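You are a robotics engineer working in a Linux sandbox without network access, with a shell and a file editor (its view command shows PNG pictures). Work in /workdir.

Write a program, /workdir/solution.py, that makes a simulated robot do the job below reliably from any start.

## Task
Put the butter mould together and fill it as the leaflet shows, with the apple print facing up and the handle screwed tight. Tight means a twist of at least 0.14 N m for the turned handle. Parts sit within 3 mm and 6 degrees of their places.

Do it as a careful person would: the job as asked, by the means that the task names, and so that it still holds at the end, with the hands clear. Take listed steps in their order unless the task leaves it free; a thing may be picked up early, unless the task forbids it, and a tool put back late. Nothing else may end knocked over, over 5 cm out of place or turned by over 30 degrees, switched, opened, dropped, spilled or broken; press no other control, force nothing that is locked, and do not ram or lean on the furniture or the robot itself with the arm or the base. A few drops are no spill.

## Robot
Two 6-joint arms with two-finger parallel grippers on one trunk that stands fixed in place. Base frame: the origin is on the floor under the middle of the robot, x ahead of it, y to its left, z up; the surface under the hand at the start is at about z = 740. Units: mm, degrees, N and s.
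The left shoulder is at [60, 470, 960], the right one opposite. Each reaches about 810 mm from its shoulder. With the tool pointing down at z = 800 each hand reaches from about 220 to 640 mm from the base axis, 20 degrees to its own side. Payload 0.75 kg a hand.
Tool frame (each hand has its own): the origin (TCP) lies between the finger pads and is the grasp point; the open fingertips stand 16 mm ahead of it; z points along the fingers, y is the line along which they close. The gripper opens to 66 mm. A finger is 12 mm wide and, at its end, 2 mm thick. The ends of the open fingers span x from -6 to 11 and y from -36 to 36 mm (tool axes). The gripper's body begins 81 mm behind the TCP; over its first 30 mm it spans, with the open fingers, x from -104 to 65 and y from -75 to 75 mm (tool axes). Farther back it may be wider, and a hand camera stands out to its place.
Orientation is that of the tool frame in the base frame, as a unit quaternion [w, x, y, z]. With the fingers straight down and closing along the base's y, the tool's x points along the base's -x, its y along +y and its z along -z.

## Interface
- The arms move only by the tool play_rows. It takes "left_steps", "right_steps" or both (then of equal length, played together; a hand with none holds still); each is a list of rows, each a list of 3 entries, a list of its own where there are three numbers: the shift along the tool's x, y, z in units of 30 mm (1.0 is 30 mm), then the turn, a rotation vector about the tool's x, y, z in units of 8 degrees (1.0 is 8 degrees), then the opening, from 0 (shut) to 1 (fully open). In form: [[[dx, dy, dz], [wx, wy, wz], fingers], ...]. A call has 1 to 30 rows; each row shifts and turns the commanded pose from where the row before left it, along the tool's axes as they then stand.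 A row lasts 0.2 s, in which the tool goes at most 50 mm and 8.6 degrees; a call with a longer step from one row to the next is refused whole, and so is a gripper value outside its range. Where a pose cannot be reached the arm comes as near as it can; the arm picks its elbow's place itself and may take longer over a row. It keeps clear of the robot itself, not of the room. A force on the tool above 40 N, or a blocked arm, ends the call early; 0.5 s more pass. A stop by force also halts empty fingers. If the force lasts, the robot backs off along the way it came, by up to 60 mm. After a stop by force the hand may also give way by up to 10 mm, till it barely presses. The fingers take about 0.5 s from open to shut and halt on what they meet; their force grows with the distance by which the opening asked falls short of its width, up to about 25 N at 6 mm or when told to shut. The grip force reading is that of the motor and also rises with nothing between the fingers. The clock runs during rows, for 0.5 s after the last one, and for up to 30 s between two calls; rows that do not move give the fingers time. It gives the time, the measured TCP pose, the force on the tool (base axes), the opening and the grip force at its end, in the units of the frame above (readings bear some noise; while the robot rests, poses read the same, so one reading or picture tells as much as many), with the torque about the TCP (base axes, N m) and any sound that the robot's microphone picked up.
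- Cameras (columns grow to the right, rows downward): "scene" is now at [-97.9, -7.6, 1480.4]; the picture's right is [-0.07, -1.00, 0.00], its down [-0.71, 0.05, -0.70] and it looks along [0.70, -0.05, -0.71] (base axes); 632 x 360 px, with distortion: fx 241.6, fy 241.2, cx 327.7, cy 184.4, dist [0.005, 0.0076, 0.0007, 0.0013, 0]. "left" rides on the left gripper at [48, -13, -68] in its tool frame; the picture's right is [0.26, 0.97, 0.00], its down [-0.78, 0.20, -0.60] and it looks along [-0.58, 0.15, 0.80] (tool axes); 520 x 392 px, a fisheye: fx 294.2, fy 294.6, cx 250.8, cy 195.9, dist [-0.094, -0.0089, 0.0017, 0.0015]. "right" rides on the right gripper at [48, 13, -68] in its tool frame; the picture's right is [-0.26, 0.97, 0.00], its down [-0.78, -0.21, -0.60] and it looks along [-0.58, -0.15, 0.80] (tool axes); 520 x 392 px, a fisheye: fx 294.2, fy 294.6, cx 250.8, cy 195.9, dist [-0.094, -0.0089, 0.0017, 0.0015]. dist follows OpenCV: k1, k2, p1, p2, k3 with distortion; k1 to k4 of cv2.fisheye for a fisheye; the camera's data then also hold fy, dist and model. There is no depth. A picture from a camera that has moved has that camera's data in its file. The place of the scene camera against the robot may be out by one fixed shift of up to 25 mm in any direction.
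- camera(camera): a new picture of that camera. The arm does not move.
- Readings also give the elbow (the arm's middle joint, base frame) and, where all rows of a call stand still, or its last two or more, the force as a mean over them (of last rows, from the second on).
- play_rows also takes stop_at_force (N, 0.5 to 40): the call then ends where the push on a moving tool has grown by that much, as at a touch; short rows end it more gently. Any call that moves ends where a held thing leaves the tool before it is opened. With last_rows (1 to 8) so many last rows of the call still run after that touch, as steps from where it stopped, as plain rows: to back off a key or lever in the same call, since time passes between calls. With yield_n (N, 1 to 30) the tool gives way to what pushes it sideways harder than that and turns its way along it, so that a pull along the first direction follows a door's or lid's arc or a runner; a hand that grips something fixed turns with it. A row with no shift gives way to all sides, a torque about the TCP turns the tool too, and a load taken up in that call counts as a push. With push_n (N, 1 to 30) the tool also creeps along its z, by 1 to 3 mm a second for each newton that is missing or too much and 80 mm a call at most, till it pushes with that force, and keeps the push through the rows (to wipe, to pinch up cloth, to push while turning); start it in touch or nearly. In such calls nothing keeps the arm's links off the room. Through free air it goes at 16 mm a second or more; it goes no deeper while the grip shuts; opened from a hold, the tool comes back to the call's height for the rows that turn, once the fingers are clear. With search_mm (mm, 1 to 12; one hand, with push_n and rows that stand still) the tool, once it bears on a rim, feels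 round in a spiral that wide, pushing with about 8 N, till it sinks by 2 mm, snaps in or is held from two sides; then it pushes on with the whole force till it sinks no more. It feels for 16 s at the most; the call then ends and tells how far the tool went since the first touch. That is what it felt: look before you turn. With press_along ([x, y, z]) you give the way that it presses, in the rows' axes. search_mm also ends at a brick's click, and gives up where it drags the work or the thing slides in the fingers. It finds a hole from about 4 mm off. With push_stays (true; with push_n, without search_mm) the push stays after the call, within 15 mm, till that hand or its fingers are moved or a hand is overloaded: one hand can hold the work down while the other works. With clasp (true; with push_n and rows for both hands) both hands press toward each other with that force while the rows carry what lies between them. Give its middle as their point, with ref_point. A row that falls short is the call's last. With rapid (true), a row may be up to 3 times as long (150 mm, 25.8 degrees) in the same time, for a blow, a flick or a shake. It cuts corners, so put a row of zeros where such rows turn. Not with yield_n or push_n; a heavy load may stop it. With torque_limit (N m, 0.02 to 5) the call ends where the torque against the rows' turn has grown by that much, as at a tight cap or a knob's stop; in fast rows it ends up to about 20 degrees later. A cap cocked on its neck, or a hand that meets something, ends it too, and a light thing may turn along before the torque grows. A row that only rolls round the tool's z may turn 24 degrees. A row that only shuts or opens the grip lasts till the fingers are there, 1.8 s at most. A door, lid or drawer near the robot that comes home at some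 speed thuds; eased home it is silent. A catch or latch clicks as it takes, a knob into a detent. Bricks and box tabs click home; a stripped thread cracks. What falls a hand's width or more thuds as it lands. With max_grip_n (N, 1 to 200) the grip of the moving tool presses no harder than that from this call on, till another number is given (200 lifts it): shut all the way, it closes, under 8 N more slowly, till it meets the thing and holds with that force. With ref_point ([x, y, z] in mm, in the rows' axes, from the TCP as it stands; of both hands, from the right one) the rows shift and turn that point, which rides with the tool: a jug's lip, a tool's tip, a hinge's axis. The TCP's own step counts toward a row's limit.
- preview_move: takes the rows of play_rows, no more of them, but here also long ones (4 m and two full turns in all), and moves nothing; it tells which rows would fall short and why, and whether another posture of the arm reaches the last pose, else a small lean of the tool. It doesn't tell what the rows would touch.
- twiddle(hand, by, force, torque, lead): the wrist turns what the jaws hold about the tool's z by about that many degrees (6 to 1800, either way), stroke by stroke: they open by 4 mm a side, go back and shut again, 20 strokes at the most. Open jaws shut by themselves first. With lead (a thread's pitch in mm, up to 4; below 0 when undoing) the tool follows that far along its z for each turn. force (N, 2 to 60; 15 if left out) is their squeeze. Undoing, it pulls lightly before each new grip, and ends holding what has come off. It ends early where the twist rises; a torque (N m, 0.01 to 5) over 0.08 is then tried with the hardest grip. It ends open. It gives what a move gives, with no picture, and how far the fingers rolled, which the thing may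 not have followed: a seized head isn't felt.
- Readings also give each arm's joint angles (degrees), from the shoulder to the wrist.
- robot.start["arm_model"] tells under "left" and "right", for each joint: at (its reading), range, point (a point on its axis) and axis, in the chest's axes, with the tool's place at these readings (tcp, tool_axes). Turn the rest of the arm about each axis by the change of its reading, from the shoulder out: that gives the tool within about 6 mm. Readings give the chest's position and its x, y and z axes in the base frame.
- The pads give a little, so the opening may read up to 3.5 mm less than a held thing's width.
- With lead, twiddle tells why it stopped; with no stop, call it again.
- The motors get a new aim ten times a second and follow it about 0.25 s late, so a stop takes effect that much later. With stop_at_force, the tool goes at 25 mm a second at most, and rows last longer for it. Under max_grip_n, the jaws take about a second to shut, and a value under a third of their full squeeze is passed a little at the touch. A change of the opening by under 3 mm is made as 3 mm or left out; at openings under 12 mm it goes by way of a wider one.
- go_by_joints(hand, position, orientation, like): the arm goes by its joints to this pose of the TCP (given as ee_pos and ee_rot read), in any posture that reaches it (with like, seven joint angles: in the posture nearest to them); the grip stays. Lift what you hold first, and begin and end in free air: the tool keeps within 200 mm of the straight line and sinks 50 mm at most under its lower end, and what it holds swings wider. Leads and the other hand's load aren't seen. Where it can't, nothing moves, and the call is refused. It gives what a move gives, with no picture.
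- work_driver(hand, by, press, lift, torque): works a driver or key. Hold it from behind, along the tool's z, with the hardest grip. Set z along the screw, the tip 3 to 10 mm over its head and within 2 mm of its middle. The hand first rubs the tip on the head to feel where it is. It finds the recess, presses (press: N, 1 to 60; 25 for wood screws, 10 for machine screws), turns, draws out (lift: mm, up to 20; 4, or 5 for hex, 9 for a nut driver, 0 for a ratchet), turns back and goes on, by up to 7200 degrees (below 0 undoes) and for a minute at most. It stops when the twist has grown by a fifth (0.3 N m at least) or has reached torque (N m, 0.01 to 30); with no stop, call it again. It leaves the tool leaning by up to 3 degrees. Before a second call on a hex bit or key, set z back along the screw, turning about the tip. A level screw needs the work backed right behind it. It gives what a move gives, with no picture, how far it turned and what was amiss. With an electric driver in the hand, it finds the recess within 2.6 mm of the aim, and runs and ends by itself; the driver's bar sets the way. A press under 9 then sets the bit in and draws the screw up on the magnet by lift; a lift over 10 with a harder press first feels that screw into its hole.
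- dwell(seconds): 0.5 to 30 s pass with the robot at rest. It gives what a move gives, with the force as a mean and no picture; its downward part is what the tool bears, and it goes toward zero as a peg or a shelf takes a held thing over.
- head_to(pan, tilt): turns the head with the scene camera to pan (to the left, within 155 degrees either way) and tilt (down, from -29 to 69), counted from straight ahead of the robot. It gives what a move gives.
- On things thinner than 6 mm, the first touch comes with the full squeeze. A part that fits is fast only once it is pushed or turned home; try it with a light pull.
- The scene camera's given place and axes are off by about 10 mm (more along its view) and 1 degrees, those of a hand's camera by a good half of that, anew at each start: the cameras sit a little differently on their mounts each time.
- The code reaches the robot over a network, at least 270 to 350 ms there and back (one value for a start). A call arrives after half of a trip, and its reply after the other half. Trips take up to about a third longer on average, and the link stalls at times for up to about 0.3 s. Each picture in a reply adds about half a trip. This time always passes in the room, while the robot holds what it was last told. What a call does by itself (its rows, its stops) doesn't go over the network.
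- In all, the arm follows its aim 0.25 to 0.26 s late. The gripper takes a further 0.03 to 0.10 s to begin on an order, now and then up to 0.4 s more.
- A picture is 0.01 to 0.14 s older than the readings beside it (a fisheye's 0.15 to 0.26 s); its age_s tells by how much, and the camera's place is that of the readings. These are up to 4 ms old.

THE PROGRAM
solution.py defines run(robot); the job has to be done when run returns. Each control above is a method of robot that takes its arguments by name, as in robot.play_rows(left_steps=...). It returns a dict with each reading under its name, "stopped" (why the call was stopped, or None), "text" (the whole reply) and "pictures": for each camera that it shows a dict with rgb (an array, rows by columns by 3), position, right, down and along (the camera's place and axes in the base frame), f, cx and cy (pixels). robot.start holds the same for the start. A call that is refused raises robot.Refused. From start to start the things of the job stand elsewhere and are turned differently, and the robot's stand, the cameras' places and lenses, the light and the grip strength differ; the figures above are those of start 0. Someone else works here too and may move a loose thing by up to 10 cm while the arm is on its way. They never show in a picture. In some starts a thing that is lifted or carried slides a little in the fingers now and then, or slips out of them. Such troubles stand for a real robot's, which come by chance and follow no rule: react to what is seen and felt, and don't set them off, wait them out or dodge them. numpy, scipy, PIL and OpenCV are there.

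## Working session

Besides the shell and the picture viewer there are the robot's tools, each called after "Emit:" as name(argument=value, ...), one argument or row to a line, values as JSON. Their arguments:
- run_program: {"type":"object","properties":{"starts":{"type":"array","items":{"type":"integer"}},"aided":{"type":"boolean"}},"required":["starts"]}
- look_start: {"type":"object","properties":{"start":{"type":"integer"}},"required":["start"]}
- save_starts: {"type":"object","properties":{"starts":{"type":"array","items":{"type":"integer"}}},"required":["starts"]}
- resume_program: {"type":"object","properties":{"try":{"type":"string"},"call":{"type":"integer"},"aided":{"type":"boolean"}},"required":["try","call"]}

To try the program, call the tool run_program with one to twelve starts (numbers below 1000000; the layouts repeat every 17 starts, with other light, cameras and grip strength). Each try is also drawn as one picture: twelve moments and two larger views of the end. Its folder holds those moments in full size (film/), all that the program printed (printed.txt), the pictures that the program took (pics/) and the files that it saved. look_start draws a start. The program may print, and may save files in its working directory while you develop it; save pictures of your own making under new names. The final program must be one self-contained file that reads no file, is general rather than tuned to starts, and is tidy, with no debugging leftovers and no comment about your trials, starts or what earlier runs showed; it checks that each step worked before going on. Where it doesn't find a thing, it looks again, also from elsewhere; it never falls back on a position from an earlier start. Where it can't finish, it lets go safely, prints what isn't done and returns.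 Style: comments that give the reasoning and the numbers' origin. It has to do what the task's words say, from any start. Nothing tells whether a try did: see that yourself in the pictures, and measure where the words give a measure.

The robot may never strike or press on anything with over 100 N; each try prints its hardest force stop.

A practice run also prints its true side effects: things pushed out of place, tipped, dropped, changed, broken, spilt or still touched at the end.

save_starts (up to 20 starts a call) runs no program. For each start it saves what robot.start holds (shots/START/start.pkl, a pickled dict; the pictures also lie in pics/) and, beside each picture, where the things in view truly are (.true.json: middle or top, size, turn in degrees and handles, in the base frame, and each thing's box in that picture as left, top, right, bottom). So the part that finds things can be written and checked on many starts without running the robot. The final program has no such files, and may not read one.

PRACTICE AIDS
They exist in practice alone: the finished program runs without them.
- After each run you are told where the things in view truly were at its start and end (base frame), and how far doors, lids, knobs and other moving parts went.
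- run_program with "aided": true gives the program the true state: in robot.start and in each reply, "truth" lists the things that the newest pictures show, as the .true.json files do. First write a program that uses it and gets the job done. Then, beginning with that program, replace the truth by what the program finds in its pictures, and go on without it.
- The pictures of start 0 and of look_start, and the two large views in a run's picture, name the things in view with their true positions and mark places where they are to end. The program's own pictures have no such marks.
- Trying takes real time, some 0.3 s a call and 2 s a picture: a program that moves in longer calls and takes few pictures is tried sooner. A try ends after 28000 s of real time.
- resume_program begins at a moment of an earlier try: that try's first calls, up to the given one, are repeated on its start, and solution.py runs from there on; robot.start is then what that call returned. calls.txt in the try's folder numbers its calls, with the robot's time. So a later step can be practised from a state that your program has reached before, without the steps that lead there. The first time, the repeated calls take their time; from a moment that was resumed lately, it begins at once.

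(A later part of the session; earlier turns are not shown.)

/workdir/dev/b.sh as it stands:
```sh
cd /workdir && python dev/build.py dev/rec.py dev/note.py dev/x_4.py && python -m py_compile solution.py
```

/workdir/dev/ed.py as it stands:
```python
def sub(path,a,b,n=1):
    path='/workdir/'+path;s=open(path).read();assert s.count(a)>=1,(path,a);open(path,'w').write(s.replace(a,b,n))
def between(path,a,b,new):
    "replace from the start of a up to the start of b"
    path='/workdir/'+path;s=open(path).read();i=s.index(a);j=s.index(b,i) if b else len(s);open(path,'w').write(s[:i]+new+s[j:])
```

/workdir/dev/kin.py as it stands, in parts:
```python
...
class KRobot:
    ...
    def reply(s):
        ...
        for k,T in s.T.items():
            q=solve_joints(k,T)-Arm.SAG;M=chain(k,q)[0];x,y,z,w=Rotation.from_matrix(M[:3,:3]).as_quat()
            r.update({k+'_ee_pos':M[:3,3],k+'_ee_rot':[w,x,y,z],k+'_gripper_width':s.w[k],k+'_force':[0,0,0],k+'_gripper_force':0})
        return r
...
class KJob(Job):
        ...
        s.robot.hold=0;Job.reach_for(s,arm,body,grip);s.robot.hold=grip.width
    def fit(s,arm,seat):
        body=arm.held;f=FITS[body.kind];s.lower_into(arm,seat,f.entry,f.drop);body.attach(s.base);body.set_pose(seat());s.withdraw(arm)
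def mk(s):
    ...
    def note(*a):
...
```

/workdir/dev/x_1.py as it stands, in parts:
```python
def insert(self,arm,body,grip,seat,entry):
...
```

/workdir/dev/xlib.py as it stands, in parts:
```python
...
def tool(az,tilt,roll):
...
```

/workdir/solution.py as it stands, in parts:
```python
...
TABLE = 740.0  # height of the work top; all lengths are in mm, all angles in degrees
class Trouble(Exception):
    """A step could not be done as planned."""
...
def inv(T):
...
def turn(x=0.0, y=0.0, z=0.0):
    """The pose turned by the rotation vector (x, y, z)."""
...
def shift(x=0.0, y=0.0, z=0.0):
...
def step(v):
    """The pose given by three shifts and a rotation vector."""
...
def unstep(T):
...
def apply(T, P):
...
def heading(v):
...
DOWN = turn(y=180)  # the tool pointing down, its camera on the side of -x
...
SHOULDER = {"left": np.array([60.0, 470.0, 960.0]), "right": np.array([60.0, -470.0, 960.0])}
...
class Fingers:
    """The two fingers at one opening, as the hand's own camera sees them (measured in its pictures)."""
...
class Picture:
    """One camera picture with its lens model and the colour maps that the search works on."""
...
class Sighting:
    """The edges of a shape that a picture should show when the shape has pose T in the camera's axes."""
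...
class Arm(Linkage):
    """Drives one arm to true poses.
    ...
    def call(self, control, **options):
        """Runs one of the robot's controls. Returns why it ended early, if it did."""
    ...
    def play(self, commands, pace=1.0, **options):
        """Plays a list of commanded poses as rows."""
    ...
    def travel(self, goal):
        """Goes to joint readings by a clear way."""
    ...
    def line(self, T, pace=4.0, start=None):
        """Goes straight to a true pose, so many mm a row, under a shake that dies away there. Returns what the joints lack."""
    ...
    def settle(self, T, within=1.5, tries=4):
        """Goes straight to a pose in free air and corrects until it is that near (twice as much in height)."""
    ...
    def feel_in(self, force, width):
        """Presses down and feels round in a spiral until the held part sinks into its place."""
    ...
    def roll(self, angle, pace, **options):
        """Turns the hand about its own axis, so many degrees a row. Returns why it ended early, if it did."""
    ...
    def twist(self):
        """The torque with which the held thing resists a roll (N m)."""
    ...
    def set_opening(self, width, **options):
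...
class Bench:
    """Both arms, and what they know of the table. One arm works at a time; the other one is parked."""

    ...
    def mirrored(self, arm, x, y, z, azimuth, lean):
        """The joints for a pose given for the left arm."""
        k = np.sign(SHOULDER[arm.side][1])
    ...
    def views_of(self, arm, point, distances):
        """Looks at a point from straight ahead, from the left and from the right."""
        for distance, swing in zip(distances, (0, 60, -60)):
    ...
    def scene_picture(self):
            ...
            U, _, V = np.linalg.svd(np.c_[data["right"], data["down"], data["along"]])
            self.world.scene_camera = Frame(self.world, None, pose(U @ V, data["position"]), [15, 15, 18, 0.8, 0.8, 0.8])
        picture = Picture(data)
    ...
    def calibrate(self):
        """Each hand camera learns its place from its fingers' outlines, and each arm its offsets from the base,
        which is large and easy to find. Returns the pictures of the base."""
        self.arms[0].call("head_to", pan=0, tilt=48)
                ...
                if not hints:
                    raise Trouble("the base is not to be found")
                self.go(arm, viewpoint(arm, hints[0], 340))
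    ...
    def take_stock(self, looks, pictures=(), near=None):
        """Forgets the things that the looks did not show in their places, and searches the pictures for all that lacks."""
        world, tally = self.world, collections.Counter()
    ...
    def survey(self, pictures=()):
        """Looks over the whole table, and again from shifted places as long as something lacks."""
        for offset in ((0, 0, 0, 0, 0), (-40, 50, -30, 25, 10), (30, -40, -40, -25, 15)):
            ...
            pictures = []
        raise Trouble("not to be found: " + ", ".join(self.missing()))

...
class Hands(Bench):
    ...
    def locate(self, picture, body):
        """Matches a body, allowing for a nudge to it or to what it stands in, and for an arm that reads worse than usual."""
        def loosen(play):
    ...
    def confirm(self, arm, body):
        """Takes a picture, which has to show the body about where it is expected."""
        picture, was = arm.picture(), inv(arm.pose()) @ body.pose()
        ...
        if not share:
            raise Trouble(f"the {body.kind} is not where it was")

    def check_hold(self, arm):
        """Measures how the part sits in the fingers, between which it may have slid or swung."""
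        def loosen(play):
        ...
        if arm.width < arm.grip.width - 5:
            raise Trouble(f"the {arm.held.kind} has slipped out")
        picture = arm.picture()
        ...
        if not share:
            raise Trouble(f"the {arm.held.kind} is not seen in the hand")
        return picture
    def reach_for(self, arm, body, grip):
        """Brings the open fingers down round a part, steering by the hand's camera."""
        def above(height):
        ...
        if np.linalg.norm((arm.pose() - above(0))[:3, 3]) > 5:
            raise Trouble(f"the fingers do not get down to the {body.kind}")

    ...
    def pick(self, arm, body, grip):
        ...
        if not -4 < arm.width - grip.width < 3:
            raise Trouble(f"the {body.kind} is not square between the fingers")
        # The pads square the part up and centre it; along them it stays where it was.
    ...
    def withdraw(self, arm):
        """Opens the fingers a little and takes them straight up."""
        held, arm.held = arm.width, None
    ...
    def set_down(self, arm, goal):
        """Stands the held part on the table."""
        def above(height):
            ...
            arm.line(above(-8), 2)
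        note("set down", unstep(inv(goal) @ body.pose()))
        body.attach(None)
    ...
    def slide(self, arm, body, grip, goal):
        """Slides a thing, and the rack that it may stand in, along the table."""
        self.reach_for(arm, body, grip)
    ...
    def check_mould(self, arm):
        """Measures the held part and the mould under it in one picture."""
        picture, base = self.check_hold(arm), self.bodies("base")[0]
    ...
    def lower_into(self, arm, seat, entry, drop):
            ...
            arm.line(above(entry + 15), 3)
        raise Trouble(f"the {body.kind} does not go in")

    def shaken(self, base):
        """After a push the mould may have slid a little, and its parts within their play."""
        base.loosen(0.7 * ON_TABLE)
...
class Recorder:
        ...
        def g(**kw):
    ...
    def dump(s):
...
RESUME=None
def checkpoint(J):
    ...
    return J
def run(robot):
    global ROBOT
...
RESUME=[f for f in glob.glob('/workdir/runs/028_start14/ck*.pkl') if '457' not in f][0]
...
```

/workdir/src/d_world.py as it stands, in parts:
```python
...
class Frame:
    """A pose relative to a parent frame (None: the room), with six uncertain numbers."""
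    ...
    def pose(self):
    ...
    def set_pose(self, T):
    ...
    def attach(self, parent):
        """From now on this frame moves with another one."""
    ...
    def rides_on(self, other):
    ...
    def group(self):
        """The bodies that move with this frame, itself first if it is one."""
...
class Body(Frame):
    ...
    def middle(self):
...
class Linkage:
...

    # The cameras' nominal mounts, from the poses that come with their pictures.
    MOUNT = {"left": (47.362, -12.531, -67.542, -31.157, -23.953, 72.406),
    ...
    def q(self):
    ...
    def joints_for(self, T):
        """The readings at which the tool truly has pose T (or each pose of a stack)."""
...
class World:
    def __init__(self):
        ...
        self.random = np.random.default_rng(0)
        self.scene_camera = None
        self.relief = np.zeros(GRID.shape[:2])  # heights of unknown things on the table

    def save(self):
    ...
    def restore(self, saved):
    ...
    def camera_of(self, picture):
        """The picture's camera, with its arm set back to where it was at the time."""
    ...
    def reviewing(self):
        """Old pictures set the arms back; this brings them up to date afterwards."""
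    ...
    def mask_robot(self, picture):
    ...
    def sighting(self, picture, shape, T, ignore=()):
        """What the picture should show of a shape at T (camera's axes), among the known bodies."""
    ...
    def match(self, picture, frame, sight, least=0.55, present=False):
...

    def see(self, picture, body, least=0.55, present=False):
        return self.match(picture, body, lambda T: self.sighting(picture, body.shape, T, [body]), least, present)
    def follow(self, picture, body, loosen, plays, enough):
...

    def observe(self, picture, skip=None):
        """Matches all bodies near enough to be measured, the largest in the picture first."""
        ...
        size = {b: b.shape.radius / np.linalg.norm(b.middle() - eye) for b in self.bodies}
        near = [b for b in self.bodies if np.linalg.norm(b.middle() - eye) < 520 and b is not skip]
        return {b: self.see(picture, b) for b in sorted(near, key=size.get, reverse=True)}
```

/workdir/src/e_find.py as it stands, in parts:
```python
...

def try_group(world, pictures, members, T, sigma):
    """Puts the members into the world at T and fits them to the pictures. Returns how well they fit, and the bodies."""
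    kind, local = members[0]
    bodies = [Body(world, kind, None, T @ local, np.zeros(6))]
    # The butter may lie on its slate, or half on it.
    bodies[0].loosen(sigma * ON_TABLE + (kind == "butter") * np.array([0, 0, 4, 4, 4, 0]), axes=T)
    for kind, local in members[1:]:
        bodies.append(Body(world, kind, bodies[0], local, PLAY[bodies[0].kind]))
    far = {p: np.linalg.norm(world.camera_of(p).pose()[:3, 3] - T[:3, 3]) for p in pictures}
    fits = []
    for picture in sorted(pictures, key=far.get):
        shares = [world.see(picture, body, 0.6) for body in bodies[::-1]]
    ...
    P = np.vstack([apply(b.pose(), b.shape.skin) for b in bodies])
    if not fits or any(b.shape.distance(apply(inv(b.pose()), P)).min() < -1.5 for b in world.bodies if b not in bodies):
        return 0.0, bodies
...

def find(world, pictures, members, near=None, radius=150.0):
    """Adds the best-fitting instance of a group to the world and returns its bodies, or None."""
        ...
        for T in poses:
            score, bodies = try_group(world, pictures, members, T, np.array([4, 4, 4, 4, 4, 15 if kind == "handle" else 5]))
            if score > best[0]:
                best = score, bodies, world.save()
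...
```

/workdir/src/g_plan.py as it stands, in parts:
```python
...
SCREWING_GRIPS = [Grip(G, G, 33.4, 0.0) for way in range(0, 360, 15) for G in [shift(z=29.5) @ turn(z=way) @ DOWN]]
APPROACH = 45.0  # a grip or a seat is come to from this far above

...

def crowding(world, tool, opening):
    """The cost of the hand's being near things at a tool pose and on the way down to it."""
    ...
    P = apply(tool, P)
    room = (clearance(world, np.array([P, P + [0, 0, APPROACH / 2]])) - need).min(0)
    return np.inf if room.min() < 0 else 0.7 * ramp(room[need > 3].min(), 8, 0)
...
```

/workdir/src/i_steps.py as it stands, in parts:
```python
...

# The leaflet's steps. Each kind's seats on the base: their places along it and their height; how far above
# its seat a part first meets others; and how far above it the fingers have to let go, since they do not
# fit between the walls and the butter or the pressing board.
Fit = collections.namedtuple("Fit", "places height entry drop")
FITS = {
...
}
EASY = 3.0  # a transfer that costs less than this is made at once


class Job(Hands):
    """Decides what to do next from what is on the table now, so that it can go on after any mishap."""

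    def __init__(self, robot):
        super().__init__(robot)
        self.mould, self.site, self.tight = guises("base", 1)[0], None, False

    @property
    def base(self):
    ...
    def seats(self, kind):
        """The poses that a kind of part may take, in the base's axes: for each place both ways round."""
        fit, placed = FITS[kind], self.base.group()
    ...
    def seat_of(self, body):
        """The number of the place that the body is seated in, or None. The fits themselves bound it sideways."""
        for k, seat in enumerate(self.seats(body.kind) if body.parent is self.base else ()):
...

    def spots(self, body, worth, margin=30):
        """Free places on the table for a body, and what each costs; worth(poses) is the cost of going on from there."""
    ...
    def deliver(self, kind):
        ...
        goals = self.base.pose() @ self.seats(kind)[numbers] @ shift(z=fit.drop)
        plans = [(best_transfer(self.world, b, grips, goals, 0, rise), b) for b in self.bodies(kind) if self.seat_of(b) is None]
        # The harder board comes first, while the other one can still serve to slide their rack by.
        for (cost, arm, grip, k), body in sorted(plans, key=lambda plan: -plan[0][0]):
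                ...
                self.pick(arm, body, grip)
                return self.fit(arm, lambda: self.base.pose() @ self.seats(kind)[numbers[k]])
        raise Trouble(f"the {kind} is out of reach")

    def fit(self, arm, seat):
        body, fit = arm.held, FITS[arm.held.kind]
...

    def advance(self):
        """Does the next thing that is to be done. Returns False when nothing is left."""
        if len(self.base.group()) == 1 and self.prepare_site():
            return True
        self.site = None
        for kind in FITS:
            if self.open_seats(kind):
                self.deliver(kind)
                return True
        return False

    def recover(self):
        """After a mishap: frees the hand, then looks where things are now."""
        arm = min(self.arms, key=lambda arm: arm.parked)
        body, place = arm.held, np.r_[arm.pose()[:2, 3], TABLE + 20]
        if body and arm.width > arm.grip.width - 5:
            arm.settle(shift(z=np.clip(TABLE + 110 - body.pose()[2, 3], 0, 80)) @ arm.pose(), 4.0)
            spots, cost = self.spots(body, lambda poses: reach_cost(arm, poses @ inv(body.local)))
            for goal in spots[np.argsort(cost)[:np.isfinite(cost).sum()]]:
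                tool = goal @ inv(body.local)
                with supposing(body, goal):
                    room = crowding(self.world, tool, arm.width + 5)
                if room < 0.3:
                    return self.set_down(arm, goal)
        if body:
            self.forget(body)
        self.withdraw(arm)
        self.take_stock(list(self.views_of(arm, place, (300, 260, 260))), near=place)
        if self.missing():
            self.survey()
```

```bash
cd /workdir && python - <<'E'
import sys;sys.path.insert(0,'dev')
from ed import *
# ---------------- planning
G='src/g_plan.py'
sub(G,'''APPROACH = 45.0''','''# A side that was pushed outward stays wedged in its slot at 9 degrees. These holds straddle it there, set for where it stands upright.
LEANING = shift(z=0.8) @ turn(x=9)
RIGHTING_GRIPS = [Grip(inv(LEANING) @ g.before, g.after, g.width, g.cost) for g in pinches(along(0, -20, 20), 76, 20, 0, 32)]
APPROACH = 45.0''')
sub(G,'''def crowding(world, tool, opening):''','''def crowding(world, tool, opening, ignore=()):''')
sub(G,'''np.array([P, P + [0, 0, APPROACH / 2]])) - need)''','''np.array([P, P + [0, 0, APPROACH / 2]]), ignore) - need)''')
# ---------------- estimator
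D='src/d_world.py'
sub(D,'def observe(self, picture, skip=None):','def observe(self, picture, skip=()):')
sub(D,'and b is not skip]','and b not in skip]')
# ---------------- finding
E='src/e_find.py'
sub(E,'''def try_group(world, pictures, members, T, sigma):
    """Puts the members into the world at T and fits them to the pictures. Returns how well they fit, and the bodies."""
    kind, local = members[0]
    bodies = [Body(world, kind, None, T @ local, np.zeros(6))]
    # The butter may lie on its slate, or half on it.
    bodies[0].loosen(sigma * ON_TABLE + (kind == "butter") * np.array([0, 0, 4, 4, 4, 0]), axes=T)
    for kind, local in members[1:]:
        bodies.append(Body(world, kind, bodies[0], local, PLAY[bodies[0].kind]))
    far = {p: np.linalg.norm(world.camera_of(p).pose()[:3, 3] - T[:3, 3]) for p in pictures}
    fits = []
''','''def suppose_group(world, members, T):
    """Puts the members into the world, standing on the table at about T."""
    kind, local = members[0]
    first = Body(world, kind, None, T @ local, np.zeros(6))
    # The butter may lie on its slate, or half on it.
    first.loosen({"butter": [4, 4, 4, 4, 4, 5], "handle": ON_TABLE * [4, 4, 1, 1, 1, 15]}.get(kind, ON_TABLE * [4, 4, 1, 1, 1, 5]), axes=T)
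    return [first] + [Body(world, kind, first, local, PLAY[first.kind]) for kind, local in members[1:]]


def credit(world, pictures, bodies):
    """Fits supposed bodies to the pictures. Returns how well they fit (0 to 1)."""
    far = {p: np.linalg.norm(world.camera_of(p).pose()[:3, 3] - bodies[0].middle()) for p in pictures}
    fits, kind = [], bodies[0].kind
''')
between(E,'''    if not fits or any(b.shape.distance''','def find(','''    others = [b for b in world.bodies if b not in bodies and b is not bodies[0].parent]
    if not fits or any(b.shape.distance(apply(inv(b.pose()), P)).min() < -1.5 for b in others):
        return 0.0
    shares, weights = np.array(fits).T
    score = (shares * weights).sum() / (weights.sum() + 0.25 * weights.mean())  # one picture alone proves less
    if kind in ("print", "press") and (hole_darkness(world, pictures, bodies[0]) > 0.2) != (kind == "print"):
        score *= 0.5
    return score


''')
sub(E,'''            score, bodies = try_group(world, pictures, members, T, np.array([4, 4, 4, 4, 4, 15 if kind == "handle" else 5]))
''','''            bodies = suppose_group(world, members, T)
            score = credit(world, pictures, bodies)
''')
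s=open(E).read().rstrip('\n')+'''


def find_in(world, pictures, kind, holder, local):
    """Adds a part to the world if the pictures show it at a given place in a rack or in the mould."""
    before = world.save()
    score = credit(world, pictures, [Body(world, kind, holder, local, np.add(PLAY[holder.kind], [1, 1, 0.5, 1, 1, 1]))])
    note("find in", kind, holder.kind, score)
    if score < 0.65:
        world.restore(before)
    return score >= 0.65


'''
open(E,'w').write(s)
E
cat > src/h_job.py <<'E'
# ----------------------------------------------------------- seeing the table

def hand_pose(x, y, z, azimuth=0.0, lean=0.0):
    return shift(x, y, z) @ turn(z=azimuth) @ turn(y=-lean) @ DOWN


# Views (x, y, z, azimuth, lean) that cover the left half of the table from different sides.
SURVEY = np.array([(330, 380, 980, 0, 0), (290, 130, 980, 0, 0), (330, 200, 960, -50, 10), (490, 160, 970, 0, 0),
                   (480, 330, 960, -70, 0), (530, 400, 970, -10, 0), (400, 200, 970, 70, 0)])
PARKED = (260, 640, 1000, 40, 0)

# The leaflet's steps. Each kind's seats on the base: their places along it and their height; how far above
# its seat a part first meets others; and about how far above it the fingers have to let go, since they do
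# not fit between the walls and the butter or the pressing board. The handle's seat is where its thread begins.
Fit = collections.namedtuple("Fit", "places height entry drop")
FITS = {
    "print": Fit([0], 24, 9, 0),
    "side": Fit([0], 14.3, 22, 0),
    "end": Fit([-56.9, 56.9], 24.7, 66, 0),
    "clamp": Fit([-74.35, 74.35], 66.5, 24, 0),
    "butter": Fit([0], 36, 54, 26),
    "press": Fit([0], 80, 10.5, 6),
    "handle": Fit([0], 100, 10.5, 0),
}
RIM = 90.5  # height of the walls


def leans(side):
    return side.local[2, 2] < np.cos(np.radians(5))


class Bench:
    """Both arms, and what they know of the table. One arm works at a time; the other one is parked."""

    def __init__(self, robot):
        self.robot, self.world = robot, World()
        self.arms = [Arm(self.world, robot, side) for side in ("left", "right")]
        self.mould = guises("base", 1)[0]  # what to look for when the base is lost

    @property
    def base(self):
        return self.bodies("base")[0]

    def bodies(self, kind):
        return [b for b in self.world.bodies if b.kind == kind]

    def fitted(self, kind):
        return [b for b in self.bodies(kind) if b.parent is self.base]

    def missing(self):
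        return [kind for kind, count in COUNTS.items() if len(self.bodies(kind)) < count]

    def seats(self, kind):
        """The poses that a kind of part may take, in the base's axes: for each place both ways round."""
        fit, sides = FITS[kind], sorted(self.fitted("side"), key=lambda b: b.local[1, 3])
        if kind == "side":
            return np.array([turn(z=a) @ shift(y=-35.8, z=fit.height) for a in (0, 0, 180, 180)])
        seats = [shift(x, 0, fit.height) for x in fit.places]
        if kind == "handle":
            seats = [b.local @ shift(z=fit.height - FITS["press"].height) for b in self.fitted("press")] or seats
        elif len(sides) == 2 and kind != "print":
            # The sides have a millimetre of play, and their grooves and notches with them.
            near, far = (b.local @ shift(z=0 if leans(b) else 70) for b in sides)
            pairs = [(apply(near, (x, 0, 0)), apply(far, (-x, 0, 0))) for x in fit.places]
            seats = [shift(*(a + b)[:2] / 2, fit.height) @ turn(z=(heading(b - a) - 90) * (len(pairs) > 1)) for a, b in pairs]
        return np.array([seat @ turn(z=a) for seat in seats for a in (0, 180)])

    def seat_of(self, body):
        """The number of the place that the body is seated in, or None. The fits themselves bound it sideways."""
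        slack = {"side": [5, 5, 2.8, 12, 5, 6], "handle": [5, 5, 7, 8, 8, 360]}.get(body.kind, [5, 5, 2.8, 5, 5, 6])
        for k, seat in enumerate(self.seats(body.kind) if body.parent is self.base else ()):
            if (np.abs(unstep(inv(seat) @ body.local)) < slack).all():
                return k // 2

    def open_seats(self, kind):
        filled = [self.seat_of(body) for body in self.bodies(kind)]
        return [k for k in range(2 * COUNTS[kind]) if k // 2 not in filled]

    def nearest_arm(self, point):
        return self.arms[int(point[1] < 0)]

    def mirrored(self, arm, x, y, z, azimuth, lean):
        """The joints for a pose given for the left arm."""
        k = np.sign(SHOULDER[arm.side][1])
        return within_reach(arm, hand_pose(x, k * y, z, k * azimuth, lean), 0)

    def park(self, arm):
        if not arm.parked:
            arm.travel(self.mirrored(arm, *PARKED))
            arm.parked = True

    def go(self, arm, q):
        self.park(arm.other)
        arm.parked = False
        arm.travel(q)

    def observe(self, picture, skip=()):
        """Corrects all that a picture shows. Returns how well each body fitted (None: not in view)."""
        seen = {}
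        # Until a clamp holds them, the sides may stand upright or lean outward.
        if self.bodies("base") and self.fitted("print") and not self.fitted("clamp"):
            for side in self.fitted("side"):
                if side not in skip and self.world.in_view(picture, side):
                    upright = side.local @ inv(LEANING) if leans(side) else side.local

                    def suppose(way):
                        side.local = upright @ way
                        side.loosen([0.1, 0.2, 0, 0.7, 0, 0.1])

                    ways = (LEANING, np.eye(4)) if leans(side) else (np.eye(4), LEANING)
                    seen[side] = self.world.follow(picture, side, suppose, ways, 0.85)
        return {**seen, **self.world.observe(picture, [*skip, *seen])}

    def look(self, arm):
        picture = arm.picture()
        return picture, self.observe(picture)

    def views_of(self, arm, point, distances):
        """Looks at a point from straight ahead, from the left and from the right."""
        for distance, swing in zip(distances, (0, 60, -60)):
            self.go(arm, viewpoint(arm, point, distance, swing))
            yield self.look(arm)

    def scene_picture(self):
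        for arm in self.arms:
            self.park(arm)
        data = self.robot.camera(camera="scene")["pictures"]["scene"]
        if self.world.scene_camera is None:
            U, _, V = np.linalg.svd(np.c_[data["right"], data["down"], data["along"]])
            self.world.scene_camera = Frame(self.world, None, pose(U @ V, data["position"]), [15, 15, 18, 0.8, 0.8, 0.8])
        picture = Picture(data)
        self.world.mask_robot(picture)
        return picture

    def calibrate(self):
        """Each hand camera learns its place from its fingers' outlines, and each arm its offsets from the base,
        which is large and easy to find. Returns the pictures of the base."""
        self.arms[0].call("head_to", pan=0, tilt=48)
        hints = [T[0][:3, 3] for T in proposals(self.world, [self.scene_picture()], self.mould, True, 3)]
        hints += [np.array([x, y, TABLE]) for x, y in ((450, 0), (400, 220), (400, -220))]
        pictures = []
        for arm in self.arms:
            self.go(arm, self.mirrored(arm, *SURVEY[0]))
            for width in (30, 66):
                arm.set_opening(width)
                picture, fingers = arm.picture(mask=False), Fingers(arm.width)
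                self.world.match(picture, arm.tool, lambda T: Sighting(picture, fingers, T))
            while not self.bodies("base"):
                if not hints:
                    raise Trouble("the base is not to be found")
                self.go(arm, viewpoint(arm, hints[0], 340))
                find(self.world, [arm.picture()], self.mould, hints.pop(0))
            pictures += [picture for picture, _ in self.views_of(arm, self.base.middle(), (340, 260, 260))]
        return pictures

    def take_stock(self, looks, pictures=(), near=None):
        """Forgets the things that the looks did not show in their places, and searches the pictures for all that lacks."""
        world, tally = self.world, collections.Counter()
        pictures = [*pictures, *(picture for picture, _ in looks)]
        for _, seen in looks:
            for body, share in seen.items():
                # In the mould wood shows poorly on wood, so there one sighting outweighs several misses.
                tally[body] += 0 if share is None else -1 if not share else 3 if body.parent and body.parent.kind == "base" else 1
        for body in sorted(world.bodies, key=lambda b: b.parent is not None):
            members = body.group()[1:] or [body] if "rack" in body.kind else body.group()
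            if body in world.bodies and sum(tally[b] for b in members) < (-1 if body.parent else 0):
                note("LOST", body.kind)
                self.forget(body)
        with world.reviewing():
            for kind in COUNTS:
                while len(self.bodies(kind)) < COUNTS[kind] and self.search(kind, pictures, near):
                    pass
            if not self.bodies("slate"):
                find(world, pictures, guises("slate", 1)[0], near)
        return pictures

    def forget(self, body):
        if body.kind == "base":
            self.mould = [(b.kind, inv(body.pose()) @ b.pose()) for b in body.group()]
        self.world.bodies = [b for b in self.world.bodies if not b.rides_on(body)]

    def search(self, kind, pictures, near):
        """Looks for a part in its rack, on the table and in the mould. Returns whether it was found."""
        world = self.world
        if kind == "base" or not self.bodies("base"):
            return kind == "base" and find(world, pictures, self.mould, near)
        rack, slots = RACK_SLOTS.get(kind, (None, ()))
        due = all(not self.open_seats(earlier) for earlier in list(FITS)[:list(FITS).index(kind)])
        return (any(find_in(world, pictures, kind, holder, T) for holder in self.bodies(rack) for T in slots)
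                or any(find(world, pictures, group, near) for group in guises(kind, COUNTS[kind] - len(self.bodies(kind))))
                or due and self.world.handled[kind] and
                any(find_in(world, pictures, kind, self.base, T) for T in self.seats(kind)[self.open_seats(kind)[::2]]))

    def survey(self, pictures=()):
        """Looks over the whole table, and again from shifted places as long as something lacks."""
        for offset in ((0, 0, 0, 0, 0), (-40, 50, -30, 25, 10), (30, -40, -40, -25, 15)):
            looks = []
            for arm in sorted(self.arms, key=lambda arm: arm.parked):
                for view in SURVEY + offset:
                    self.go(arm, self.mirrored(arm, *view))
                    looks.append(self.look(arm))
            scene = self.scene_picture()
            for base in self.bodies("base"):
                self.world.see(scene, base)
            pictures = self.take_stock(looks, [scene, *pictures])
            with self.world.reviewing():
                map_table(self.world, pictures)
            if not self.missing():
                return
            pictures = []
        raise Trouble("not to be found: " + ", ".join(self.missing()))


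# ---------------------------------------------------------------- single acts

class Hands(Bench):
    """Picking up, setting down, sliding, fitting and screwing. Each act raises Trouble unless it is seen or felt to work."""

    def locate(self, picture, body):
        """Matches a body, allowing for a nudge to it or to what it stands in, and for an arm that reads worse than usual."""
        def loosen(play):
            picture.arm.tool.loosen(min(play, 3) * np.array([1, 1, 1, 0.15, 0.15, 0.15]))
            body.root().loosen(play * ON_TABLE * [1, 1, 1, 1, 1, 0.7], axes=pose(None, body.root().middle()))
            if body.parent:
                body.loosen(min(play, 2) * np.array([0.5, 0.5, 0.3, 1.5, 1.5, 0.5]))

        return self.world.follow(picture, body, loosen, (0, 3, 10), 0.75)

    def confirm(self, arm, body):
        """Takes a picture, which has to show the body about where it is expected."""
        picture, was = arm.picture(), inv(arm.pose()) @ body.pose()
        share = self.locate(picture, body)
        note("confirm", body.kind, share, unstep(inv(was) @ inv(arm.pose()) @ body.pose()))
        self.observe(picture, [body])
        if not share:
            raise Trouble(f"the {body.kind} is not where it was")

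    def check_hold(self, arm):
        """Measures how the part sits in the fingers, between which it may have slid or swung."""
        def loosen(play):
            arm.held.loosen(play * np.array([1, 0, 1, 0, 1.3, 0]) + [0, 0.1, 0, 0.2, 0, 0.2], axes=arm.pose())

        if arm.width < arm.grip.width - 5:
            raise Trouble(f"the {arm.held.kind} has slipped out")
        picture = arm.picture()
        share = self.world.follow(picture, arm.held, loosen, (0.7, 4, 10), 0.93)
        note("hold", share, unstep(inv(arm.held.local @ arm.grip.after)))
        if not share:
            raise Trouble(f"the {arm.held.kind} is not seen in the hand")
        return picture

    def reach_for(self, arm, body, grip):
        """Brings the open fingers down round a part, steering by the hand's camera."""
        def above(height):
            return shift(z=height) @ body.pose() @ grip.before

        arm.opening = grip.gape
        self.go(arm, arm.joints_for(above(APPROACH)))
        if body.kind == "handle" and body.parent is None:
            body.loosen([3, 3, 0, 0, 0, 3], axes=pose(None, body.middle()))  # it rolls
        self.confirm(arm, body)
        top = apply(body.pose(), body.shape.points)[:, 2].max() - apply(above(0), (3.5, 0, 16))[2]
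        arm.settle(above(min(top + 10, APPROACH)))
        self.confirm(arm, body)
        arm.settle(above(0), 1.5, 3)
        note("at grip", unstep(inv(above(0)) @ arm.pose()))
        if np.linalg.norm((arm.pose() - above(0))[:3, 3]) > 5:
            raise Trouble(f"the fingers do not get down to the {body.kind}")

    def shut_on(self, arm, body, grip):
        # Butter dents from 7 N on.
        arm.set_opening(0, max_grip_n=5.5 if body.kind == "butter" else 200)
        note("gripped", arm.width, arm.reply[arm.side + "_gripper_force"])
        if not -4 < arm.width - grip.width < 3:
            raise Trouble(f"the {body.kind} is not square between the fingers")

    def pick(self, arm, body, grip):
        self.reach_for(arm, body, grip)
        self.shut_on(arm, body, grip)
        # The pads square the part up and centre it; along them it stays where it was. Its rack turns with it.
        support, was = body.root(), body.pose()
        body.attach(arm.tool)
        body.local = step(unstep(body.local @ grip.before) * [1, 0, 1, 0, 1, 0]) @ inv(grip.after)
        body.loosen(np.array([1.0, 0.5, 1.0, 1.0, 1.5, 1.0]) * (2 if grip.skew else 1), [1, 0, 1, 0, 1, 0], arm.pose())
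        arm.held, arm.grip = body, grip
        self.world.handled[body.kind] += 1
        if support is not body:
            support.set_pose(was @ turn(z=0.9 * grip.skew) @ inv(was) @ support.pose())
            support.loosen((1.5 + abs(grip.skew) / 4) * ON_TABLE)
        arm.settle(shift(z=30) @ arm.pose(), 3.0, 4)  # the base's weight alone pulls the arm down by 25 mm
        self.check_hold(arm)

    def withdraw(self, arm):
        """Opens the fingers a little and takes them straight up."""
        held, arm.held = arm.width, None
        if arm.opening < held + 5:
            arm.set_opening(held + 11)
            if arm.width < arm.opening - 4:
                # The fingers press on walls from within and would lift them: they go up barely open.
                note("WEDGED", held, arm.width)
                arm.set_opening(held + 1.5)
        arm.settle(shift(z=APPROACH) @ arm.pose(), 4.0, 2)

    def set_down(self, arm, goal):
        """Stands the held part on the table."""
        def above(height):
            return shift(z=height) @ goal @ inv(body.local)

        body = arm.held
        self.go(arm, arm.joints_for(above(25)))
        with contextlib.suppress(Trouble):  # seen or not, it has to be put down
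            self.check_hold(arm)
        arm.settle(above(8), 2.0)
        arm.line(above(-3), 2)
        if body.pose()[2, 3] > goal[2, 3] + 2:
            arm.line(above(-7), 2)
        note("set down", unstep(inv(goal) @ body.pose()))
        body.attach(None)
        body.set_pose(shift(*(body.pose() - goal)[:2, 3]) @ goal)
        body.loosen(2.5 * ON_TABLE, [1, 1, 0, 0, 0, 1], pose(None, body.middle()))
        self.withdraw(arm)
        self.confirm(arm, body)

    def carry(self, arm, body, grip, goal):
        self.pick(arm, body, grip)
        self.set_down(arm, goal)

    def slide(self, arm, body, grip, goal):
        """Slides a thing, and the rack that it may stand in, along the table."""
        self.reach_for(arm, body, grip)
        if grip.width:
            self.shut_on(arm, body, grip)
        start, end = (shift(z=0 if grip.width else -7) @ T for T in (arm.pose(), goal @ grip.after))
        arm.line(start)
        arm.line(end, 3, start)
        root = body.root()
        root.set_pose(goal @ inv(body.pose()) @ root.pose())
        root.loosen(4 * ON_TABLE, axes=pose(None, root.middle()))
        self.withdraw(arm)
        self.confirm(arm, body)

    def check_mould(self, arm):
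        """Measures the held part and the mould under it in one picture."""
        def shares():
            seen = self.observe(picture, [arm.held])
            note("mould", [(b.kind, round(float(seen[b]), 2)) for b in self.base.group() if seen.get(b) is not None])
            return {body: seen[body] > 0 for body in self.base.group() if seen.get(body) is not None}

        picture = self.check_hold(arm)
        found = shares()
        if 2 * sum(found.values()) < len(found):
            any(self.locate(picture, body) for body in found)
            found = shares()
            if 3 * sum(found.values()) < len(found):
                raise Trouble("the mould is not as it was")

    def shaken(self):
        """After a push the mould may have slid a little, and its parts within their play."""
        self.base.loosen(0.7 * ON_TABLE)
        for part in self.base.group()[1:]:
            part.loosen([0.3, 0.3, 0.05, 0.3, 0.1, 0.1])

    def lower_into(self, arm, seat):
        """Lowers the held part into its seat (a function that gives its pose), or as near to it as the fingers can go."""
        def above(height, aside=0.0):
            return shift(z=height) @ seat() @ shift(aside) @ inv(body.local)

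        def miss():
            return unstep(inv(seat()) @ body.pose())

        body, entry = arm.held, FITS[arm.held.kind].entry
        self.go(arm, arm.joints_for(above(entry + 25)))
        for aside in (0, 0, 1.2, -1.2, 0):
            self.check_mould(arm)
            note("wait", miss())
            for height, within in ((entry + 11, 1.2), (entry + 5, 0.9)):
                arm.settle(above(height, aside), within)
                self.check_mould(arm)
                note("hover", miss())
            tips = apply(inv(self.base.pose()) @ above(0), np.array(Fingers(arm.width).corners)[:, 0])[..., 2].min()
            drop = max(RIM + 3 - tips, 0) if FITS[body.kind].drop else 0
            # An end that just misses the grooves spreads the sides; swayed along them, it lets them fall back onto it.
            sways = [0, 1.3, -1.3] if body.kind == "end" else []
            # The shake leaves the hand within 3 mm of its command; more than that, and the part bears on a rim.
            while height > drop and miss()[2] < height + 4.5:
                height = max(height - (9 if sways or height > entry else 12), drop - 1)
                arm.line(above(height, sways.pop(0) if sways else aside * (height > entry - 10)), 2)
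                note("down", height, miss(), np.array(arm.reply[arm.side + "_force"]))
            if miss()[2] > 4.5 and body.kind in ("print", "side"):
                arm.feel_in(8, 4)  # only the base is firm enough to be felt over
            self.shaken()
            self.check_mould(arm)
            note("end", miss())
            if miss()[2] < drop + 3.8 and (np.abs(miss()[:2]) < 5).all():
                return
            note("AGAIN", body.kind, miss())
            arm.line(above(entry + 15), 3)
        raise Trouble(f"the {body.kind} does not go in")

    def fit(self, arm, number):
        """Puts the held part into the seat of that number."""
        def seat():
            return self.base.pose() @ self.seats(body.kind)[number]

        body = arm.held
        self.lower_into(arm, seat)
        # Let go, the part settles somewhere between where it was held and its seat.
        resting = seat() @ step(unstep(inv(seat()) @ body.pose()) * [0.5, 0.5, 0, 0, 0, 0.5])
        body.attach(self.base)
        body.set_pose(resting)
        body.loosen(np.zeros(6), 0)
        self.withdraw(arm)
        picture = arm.picture()
        self.observe(picture, [body])
        share = self.world.follow(picture, body, lambda play: body.loosen(play * np.array([0.7, 0.7, 1, 0.8, 0.8, 0.7])), (1.2, 4, 9), 0.75)
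        note("seated", body.kind, share, unstep(inv(seat()) @ body.pose()), [leans(b) for b in self.fitted("side")])
        if not share or self.seat_of(body) is None:
            raise Trouble(f"the {body.kind} is not seen in its seat")
        # It lies on its seat, which is known better than a picture from above can tell.
        body.set_pose(seat() @ step(unstep(inv(seat()) @ body.pose()) * [1, 1, 0.3, 0.3, 0.3, 1]))
        body.loosen([0, 0, 0.2, 0.2, 0.2, 0], [1, 1, 0.3, 0.3, 0.3, 1])

    def straighten(self, side):
        """Stands a leaning side upright by narrowing the fingers round its top."""
        _, arm, grip, _ = best_transfer(self.world, side, RIGHTING_GRIPS, side.pose() @ inv(LEANING))
        note("STRAIGHTEN", arm and arm.side)
        if not arm:
            raise Trouble("a leaning side is out of reach")
        self.reach_for(arm, side, grip)
        arm.set_opening(13)
        side.local = side.local @ inv(LEANING)
        self.shaken()
        self.withdraw(arm)
        self.look(arm)

    def screw(self, handle):
        """Turns the handle on by one stroke of the wrist. Returns whether it is tight.

        The thread takes three turns. The twist reads up to 0.1 N m of friction, so 0.3 leaves a margin over the
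        0.14 asked for. A weak grip slips before that; a twist that stays over 0.24 then still holds 0.14.
        """
        def cost(arm, grip):
            T = handle.pose() @ grip.before
            return reach_cost(arm, T @ turn(z=150)) + abs(arm.joints_for(T)[5] + 150) / 10 + 0.5 * arm.parked

        arm, grip = min(itertools.product(self.arms, SCREWING_GRIPS), key=lambda option: cost(*option))
        self.reach_for(arm, handle, grip)
        self.shut_on(arm, handle, grip)
        tight, start = False, arm.q[5]
        while not tight and arm.q[5] < 145 and arm.roll(160 - arm.q[5], 8, torque_limit=0.1):
            twists = []
            while len(twists) < 8 and max(twists, default=0) < 0.3 and arm.q[5] < 168:
                arm.roll(2, 1)
                twists.append(arm.twist())
            note("twist", arm.q[5], np.array(twists) * 100)
            tight = len(twists) > 1 and np.mean(twists[-2:]) > 0.24
        # The thread's pitch is 1.5 mm.
        handle.local = handle.local @ shift(z=-1.5 * (arm.q[5] - start) / 360)
        handle.loosen([0.5, 0.5, 0.5, 0.5, 0.5, 0])
        self.shaken()
        self.withdraw(arm)
        self.confirm(arm, handle)
        note("stroke", arm.side, start, tight, unstep(inv(self.seats("handle")[0]) @ handle.local))
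        return tight


E
python - <<'E'
import sys;sys.path.insert(0,'dev')
from ed import *
D='src/d_world.py'
sub(D,'''        self.scene_camera = None
''','''        self.scene_camera, self.handled = None, collections.Counter()  # how often each kind of part was picked up
''')
sub(D,'''    def see(self, picture, body,''','''    def in_view(self, picture, body):
        seen = self.sighting(picture, body.shape, inv(self.camera_of(picture).pose()) @ body.pose(), [body])
        return len(seen.points) >= 30 and seen.in_view > 0.15 and np.linalg.norm(self.camera_of(picture).pose()[:3, 3] - body.middle()) < 330

    def see(self, picture, body,''')
I='src/i_steps.py'
between(I,"# The leaflet's steps.","    def spots(",'''EASY = 3.0  # a transfer that costs less than this is made at once


class Job(Hands):
    """Decides what to do next from what is on the table now, so that it can go on after any mishap."""

    def __init__(self, robot):
        super().__init__(robot)
        self.site, self.tight, self.strokes = None, False, 0

''')
sub(I,'''        plans = [(best_transfer(self.world, b, grips, goals, 0, rise), b) for b in self.bodies(kind) if self.seat_of(b) is None]
''','''        plans = [(best_transfer(self.world, b, sparing_rack(b, grips), goals, 0, rise), b)
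                 for b in self.bodies(kind) if self.seat_of(b) is None]
''')
sub(I,'''                return self.fit(arm, lambda: self.base.pose() @ self.seats(kind)[numbers[k]])''','''                return self.fit(arm, numbers[k])''')
sub(I,'''class Job(Hands):''','''def sparing_rack(body, grips):
    """The grips that leave the rack in which a board stands within 22 degrees of how it stood at first."""
    rack = body.root()
    turned = unstep(inv(rack.home) @ rack.pose())[5]
    return [g for g in grips if "rack" not in rack.kind or not g.skew or abs(turned + g.skew) < 22]


class Job(Hands):''')
between(I,'    def fit(self, arm, seat):',None,'''    def advance(self):
        """Does the next thing that is to be done. Returns False when nothing is left."""
        if len(self.base.group()) == 1 and self.prepare_site():
            return True
        self.site = None
        leaning_sides = [b for b in self.fitted("side") if leans(b)]
        due = [kind for kind in FITS if self.open_seats(kind)]
        if leaning_sides and not self.fitted("clamp"):
            self.straighten(leaning_sides[0])
        elif due:
            self.tight, self.strokes = False, 0
            self.deliver(due[0])
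        elif not self.tight:
            self.strokes += 1
            if self.strokes > 8:
                raise Trouble("the handle does not get tight")
            self.tight = self.screw(self.bodies("handle")[0])
        else:
            return not self.inspect()
        return True

    def inspect(self):
        """Looks the finished mould over from three sides. Returns whether all parts are in their seats."""
        arm = min(self.arms, key=lambda arm: arm.parked)
        self.take_stock(list(self.views_of(arm, self.base.middle() + [0, 0, 50], (230, 230, 230))))
        note("inspect", [(b.kind, unstep(b.local).round(1).tolist()[:3]) for b in self.base.group()[1:]])
        if self.missing():
            raise Trouble("gone from the mould: " + ", ".join(self.missing()))
        return not any(self.open_seats(kind) for kind in FITS)

    def free_hand(self):
        """Stands what the working hand still holds on a free spot, or lets go of what it is on."""
        arm = min(self.arms, key=lambda arm: arm.parked)
        body = arm.held
        if body and arm.width > arm.grip.width - 5:
            arm.settle(shift(z=np.clip(TABLE + 125 - body.pose()[2, 3], 0, 90)) @ arm.pose(), 4.0)
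            spots, cost = self.spots(body, lambda poses: reach_cost(arm, poses @ inv(body.local)) + 50 * ~np.isfinite(
                onward_cost(self.arms, GRIPS[body.kind][::7], poses, poses[:1])))
            for goal in spots[np.argsort(cost)[:np.isfinite(cost).sum()]]:
                if crowding(self.world, goal @ inv(body.local), arm.width + 11, [body]) < 0.3:
                    self.set_down(arm, goal)
                    return arm
        if body:
            self.forget(body)
        self.withdraw(arm)
        return arm

    def recover(self):
        """After a mishap: frees the hand, then looks where things are now."""
        place = np.r_[min(self.arms, key=lambda arm: arm.parked).pose()[:2, 3], TABLE + 20]
        arm = self.free_hand()
        self.take_stock(list(self.views_of(arm, place, (300, 260, 260))), near=place)
        if self.missing():
            self.survey()

    def work(self):
        """Does the job, going on after mishaps; a dozen of them, or a part that cannot be found, end it."""
        self.survey(self.calibrate())
        mishaps, upset = 0, False
        for _ in range(70):
            try:
                if upset:
                    self.recover()
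                upset = False
                checkpoint(self)
                if not self.advance():
                    return
            except (Trouble, self.robot.Refused) as trouble:
                note("TROUBLE", trouble)
                mishaps, upset = mishaps + 1, True
                if mishaps == 12 or str(trouble).startswith("not to be found"):
                    raise
        raise Trouble("too many steps")

    def undone(self):
        if not self.bodies("base"):
            return ["all of it"]
        return [f"the {kind} is not in place" for kind in FITS if self.open_seats(kind)] + ["the handle is not tight"] * (not self.tight)


def run(robot):
    job = Job(robot)
    try:
        job.work()
        print("The mould is put together and filled, and its handle is tight.")
    except (Trouble, robot.Refused) as trouble:
        print(f"Stopped: {trouble}. Not done: {'; '.join(job.undone())}.")
        with contextlib.suppress(Trouble, robot.Refused):
            job.free_hand()
    for arm in job.arms:
        with contextlib.suppress(Trouble, robot.Refused):
            job.park(arm)
''')
sub(I,''' + 50 * ~np.isfinite(
                onward_cost(self.arms, GRIPS[body.kind][::7], poses, poses[:1])))''',')')
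X='dev/x_4.py'
between(X,'def run(robot):',None,'''_run=run;_Job=Job
def run(robot):
    global ROBOT
    ROBOT=robot=Recorder(robot)
    if RESUME:
        J=restore(robot,RESUME);J.survey0=J.survey
        def first(*a): del J.survey,J.calibrate,J.survey0
        J.survey=first;J.calibrate=lambda:None
        _Job.__init__=lambda s,r:None;_Job.__new__=lambda c,*a:J
    try: _run(robot)
    except SystemExit: note('END')
    finally: robot.dump()
''')
E
sh dev/b.sh && python -m pyflakes solution.py 2>/dev/null | head; cd dev && sed -i 's/^    def fit(s,arm,seat):/    def screw(s,h): return True\n    def inspect(s): return True\n    def fit(s,arm,number):\n        seat=lambda:s.base.pose()@s.seats(body.kind)[number]/; s/s.lower_into(arm,seat,f.entry,f.drop)/s.lower_into(arm,seat)/; s/solve_joints(k,T)-Arm.SAG;/solve_joints(k,T);q=q-Arm.friction(Arm,q[None])[1][0];/' kin.py && timeout 550 python kin.py 0 3 5 2>&1 | cut -c1-150
```

```text
layout 0
   site 203 [340.0 -20.0 150.0] 1.56 ['butter']
   nearer butter inf 1.32 carry right [-75.0 53.5 0.0 0.0 0.0 73.0] 0
   site 203 [340.0 -20.0 150.0] 1.56 []
   nearer base inf 5.73 slide right [-28.7 74.7 0.0 0.0 0.0 -20.0] 0
   site 203 [340.0 -20.0 150.0] 1.56 []
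   nearer side inf 1.7 slide left [20.0 -36.7 0.0 0.0 0.0 23.0] 0
   nearer handle inf 4.5 carry right [-0.3 -33.7 -96.3 -141.0 0.0 -0.0] 0
   nearer handle inf 1.06 carry right [-16.7 0.0 21.0 110.4 29.6 110.4] 0
   done 17 acts 3617 rows 7 s
layout 3
   site 19 [300.0 -40.0 90.0] 1.56 []
   plan print 4.89 left [-42.2 0.0 19.0 177.3 -0.0 31.3] 0
   nearer print 4.89 4.56 slide left [-95.8 72.2 0.0 0.0 0.0 -20.0] 0
   plan end 2.59 right [0.0 2.2 61.3 -100.8 100.8 41.8] 0
   nearer handle inf 5.15 carry right [-0.3 139.0 -13.9 -50.0 0.0 -0.0] 0
   nearer handle inf 1.89 carry right [-16.7 -0.0 21.0 110.4 29.6 110.4] 0
   done 15 acts 3322 rows 7 s
layout 5
   site 19 [300.0 -40.0 90.0] 1.56 []
   plan print 3.45 left [39.5 0.0 19.6 -0.0 -175.0 -0.0] 0
   plan clamp 4.83 right [0.0 3.2 44.2 104.1 104.1 -37.9] -45
   nearer handle inf 1.09 carry right [-17.0 -6.4 2.2 63.4 72.9 63.4] 0
   done 13 acts 2913 rows 5 s
```

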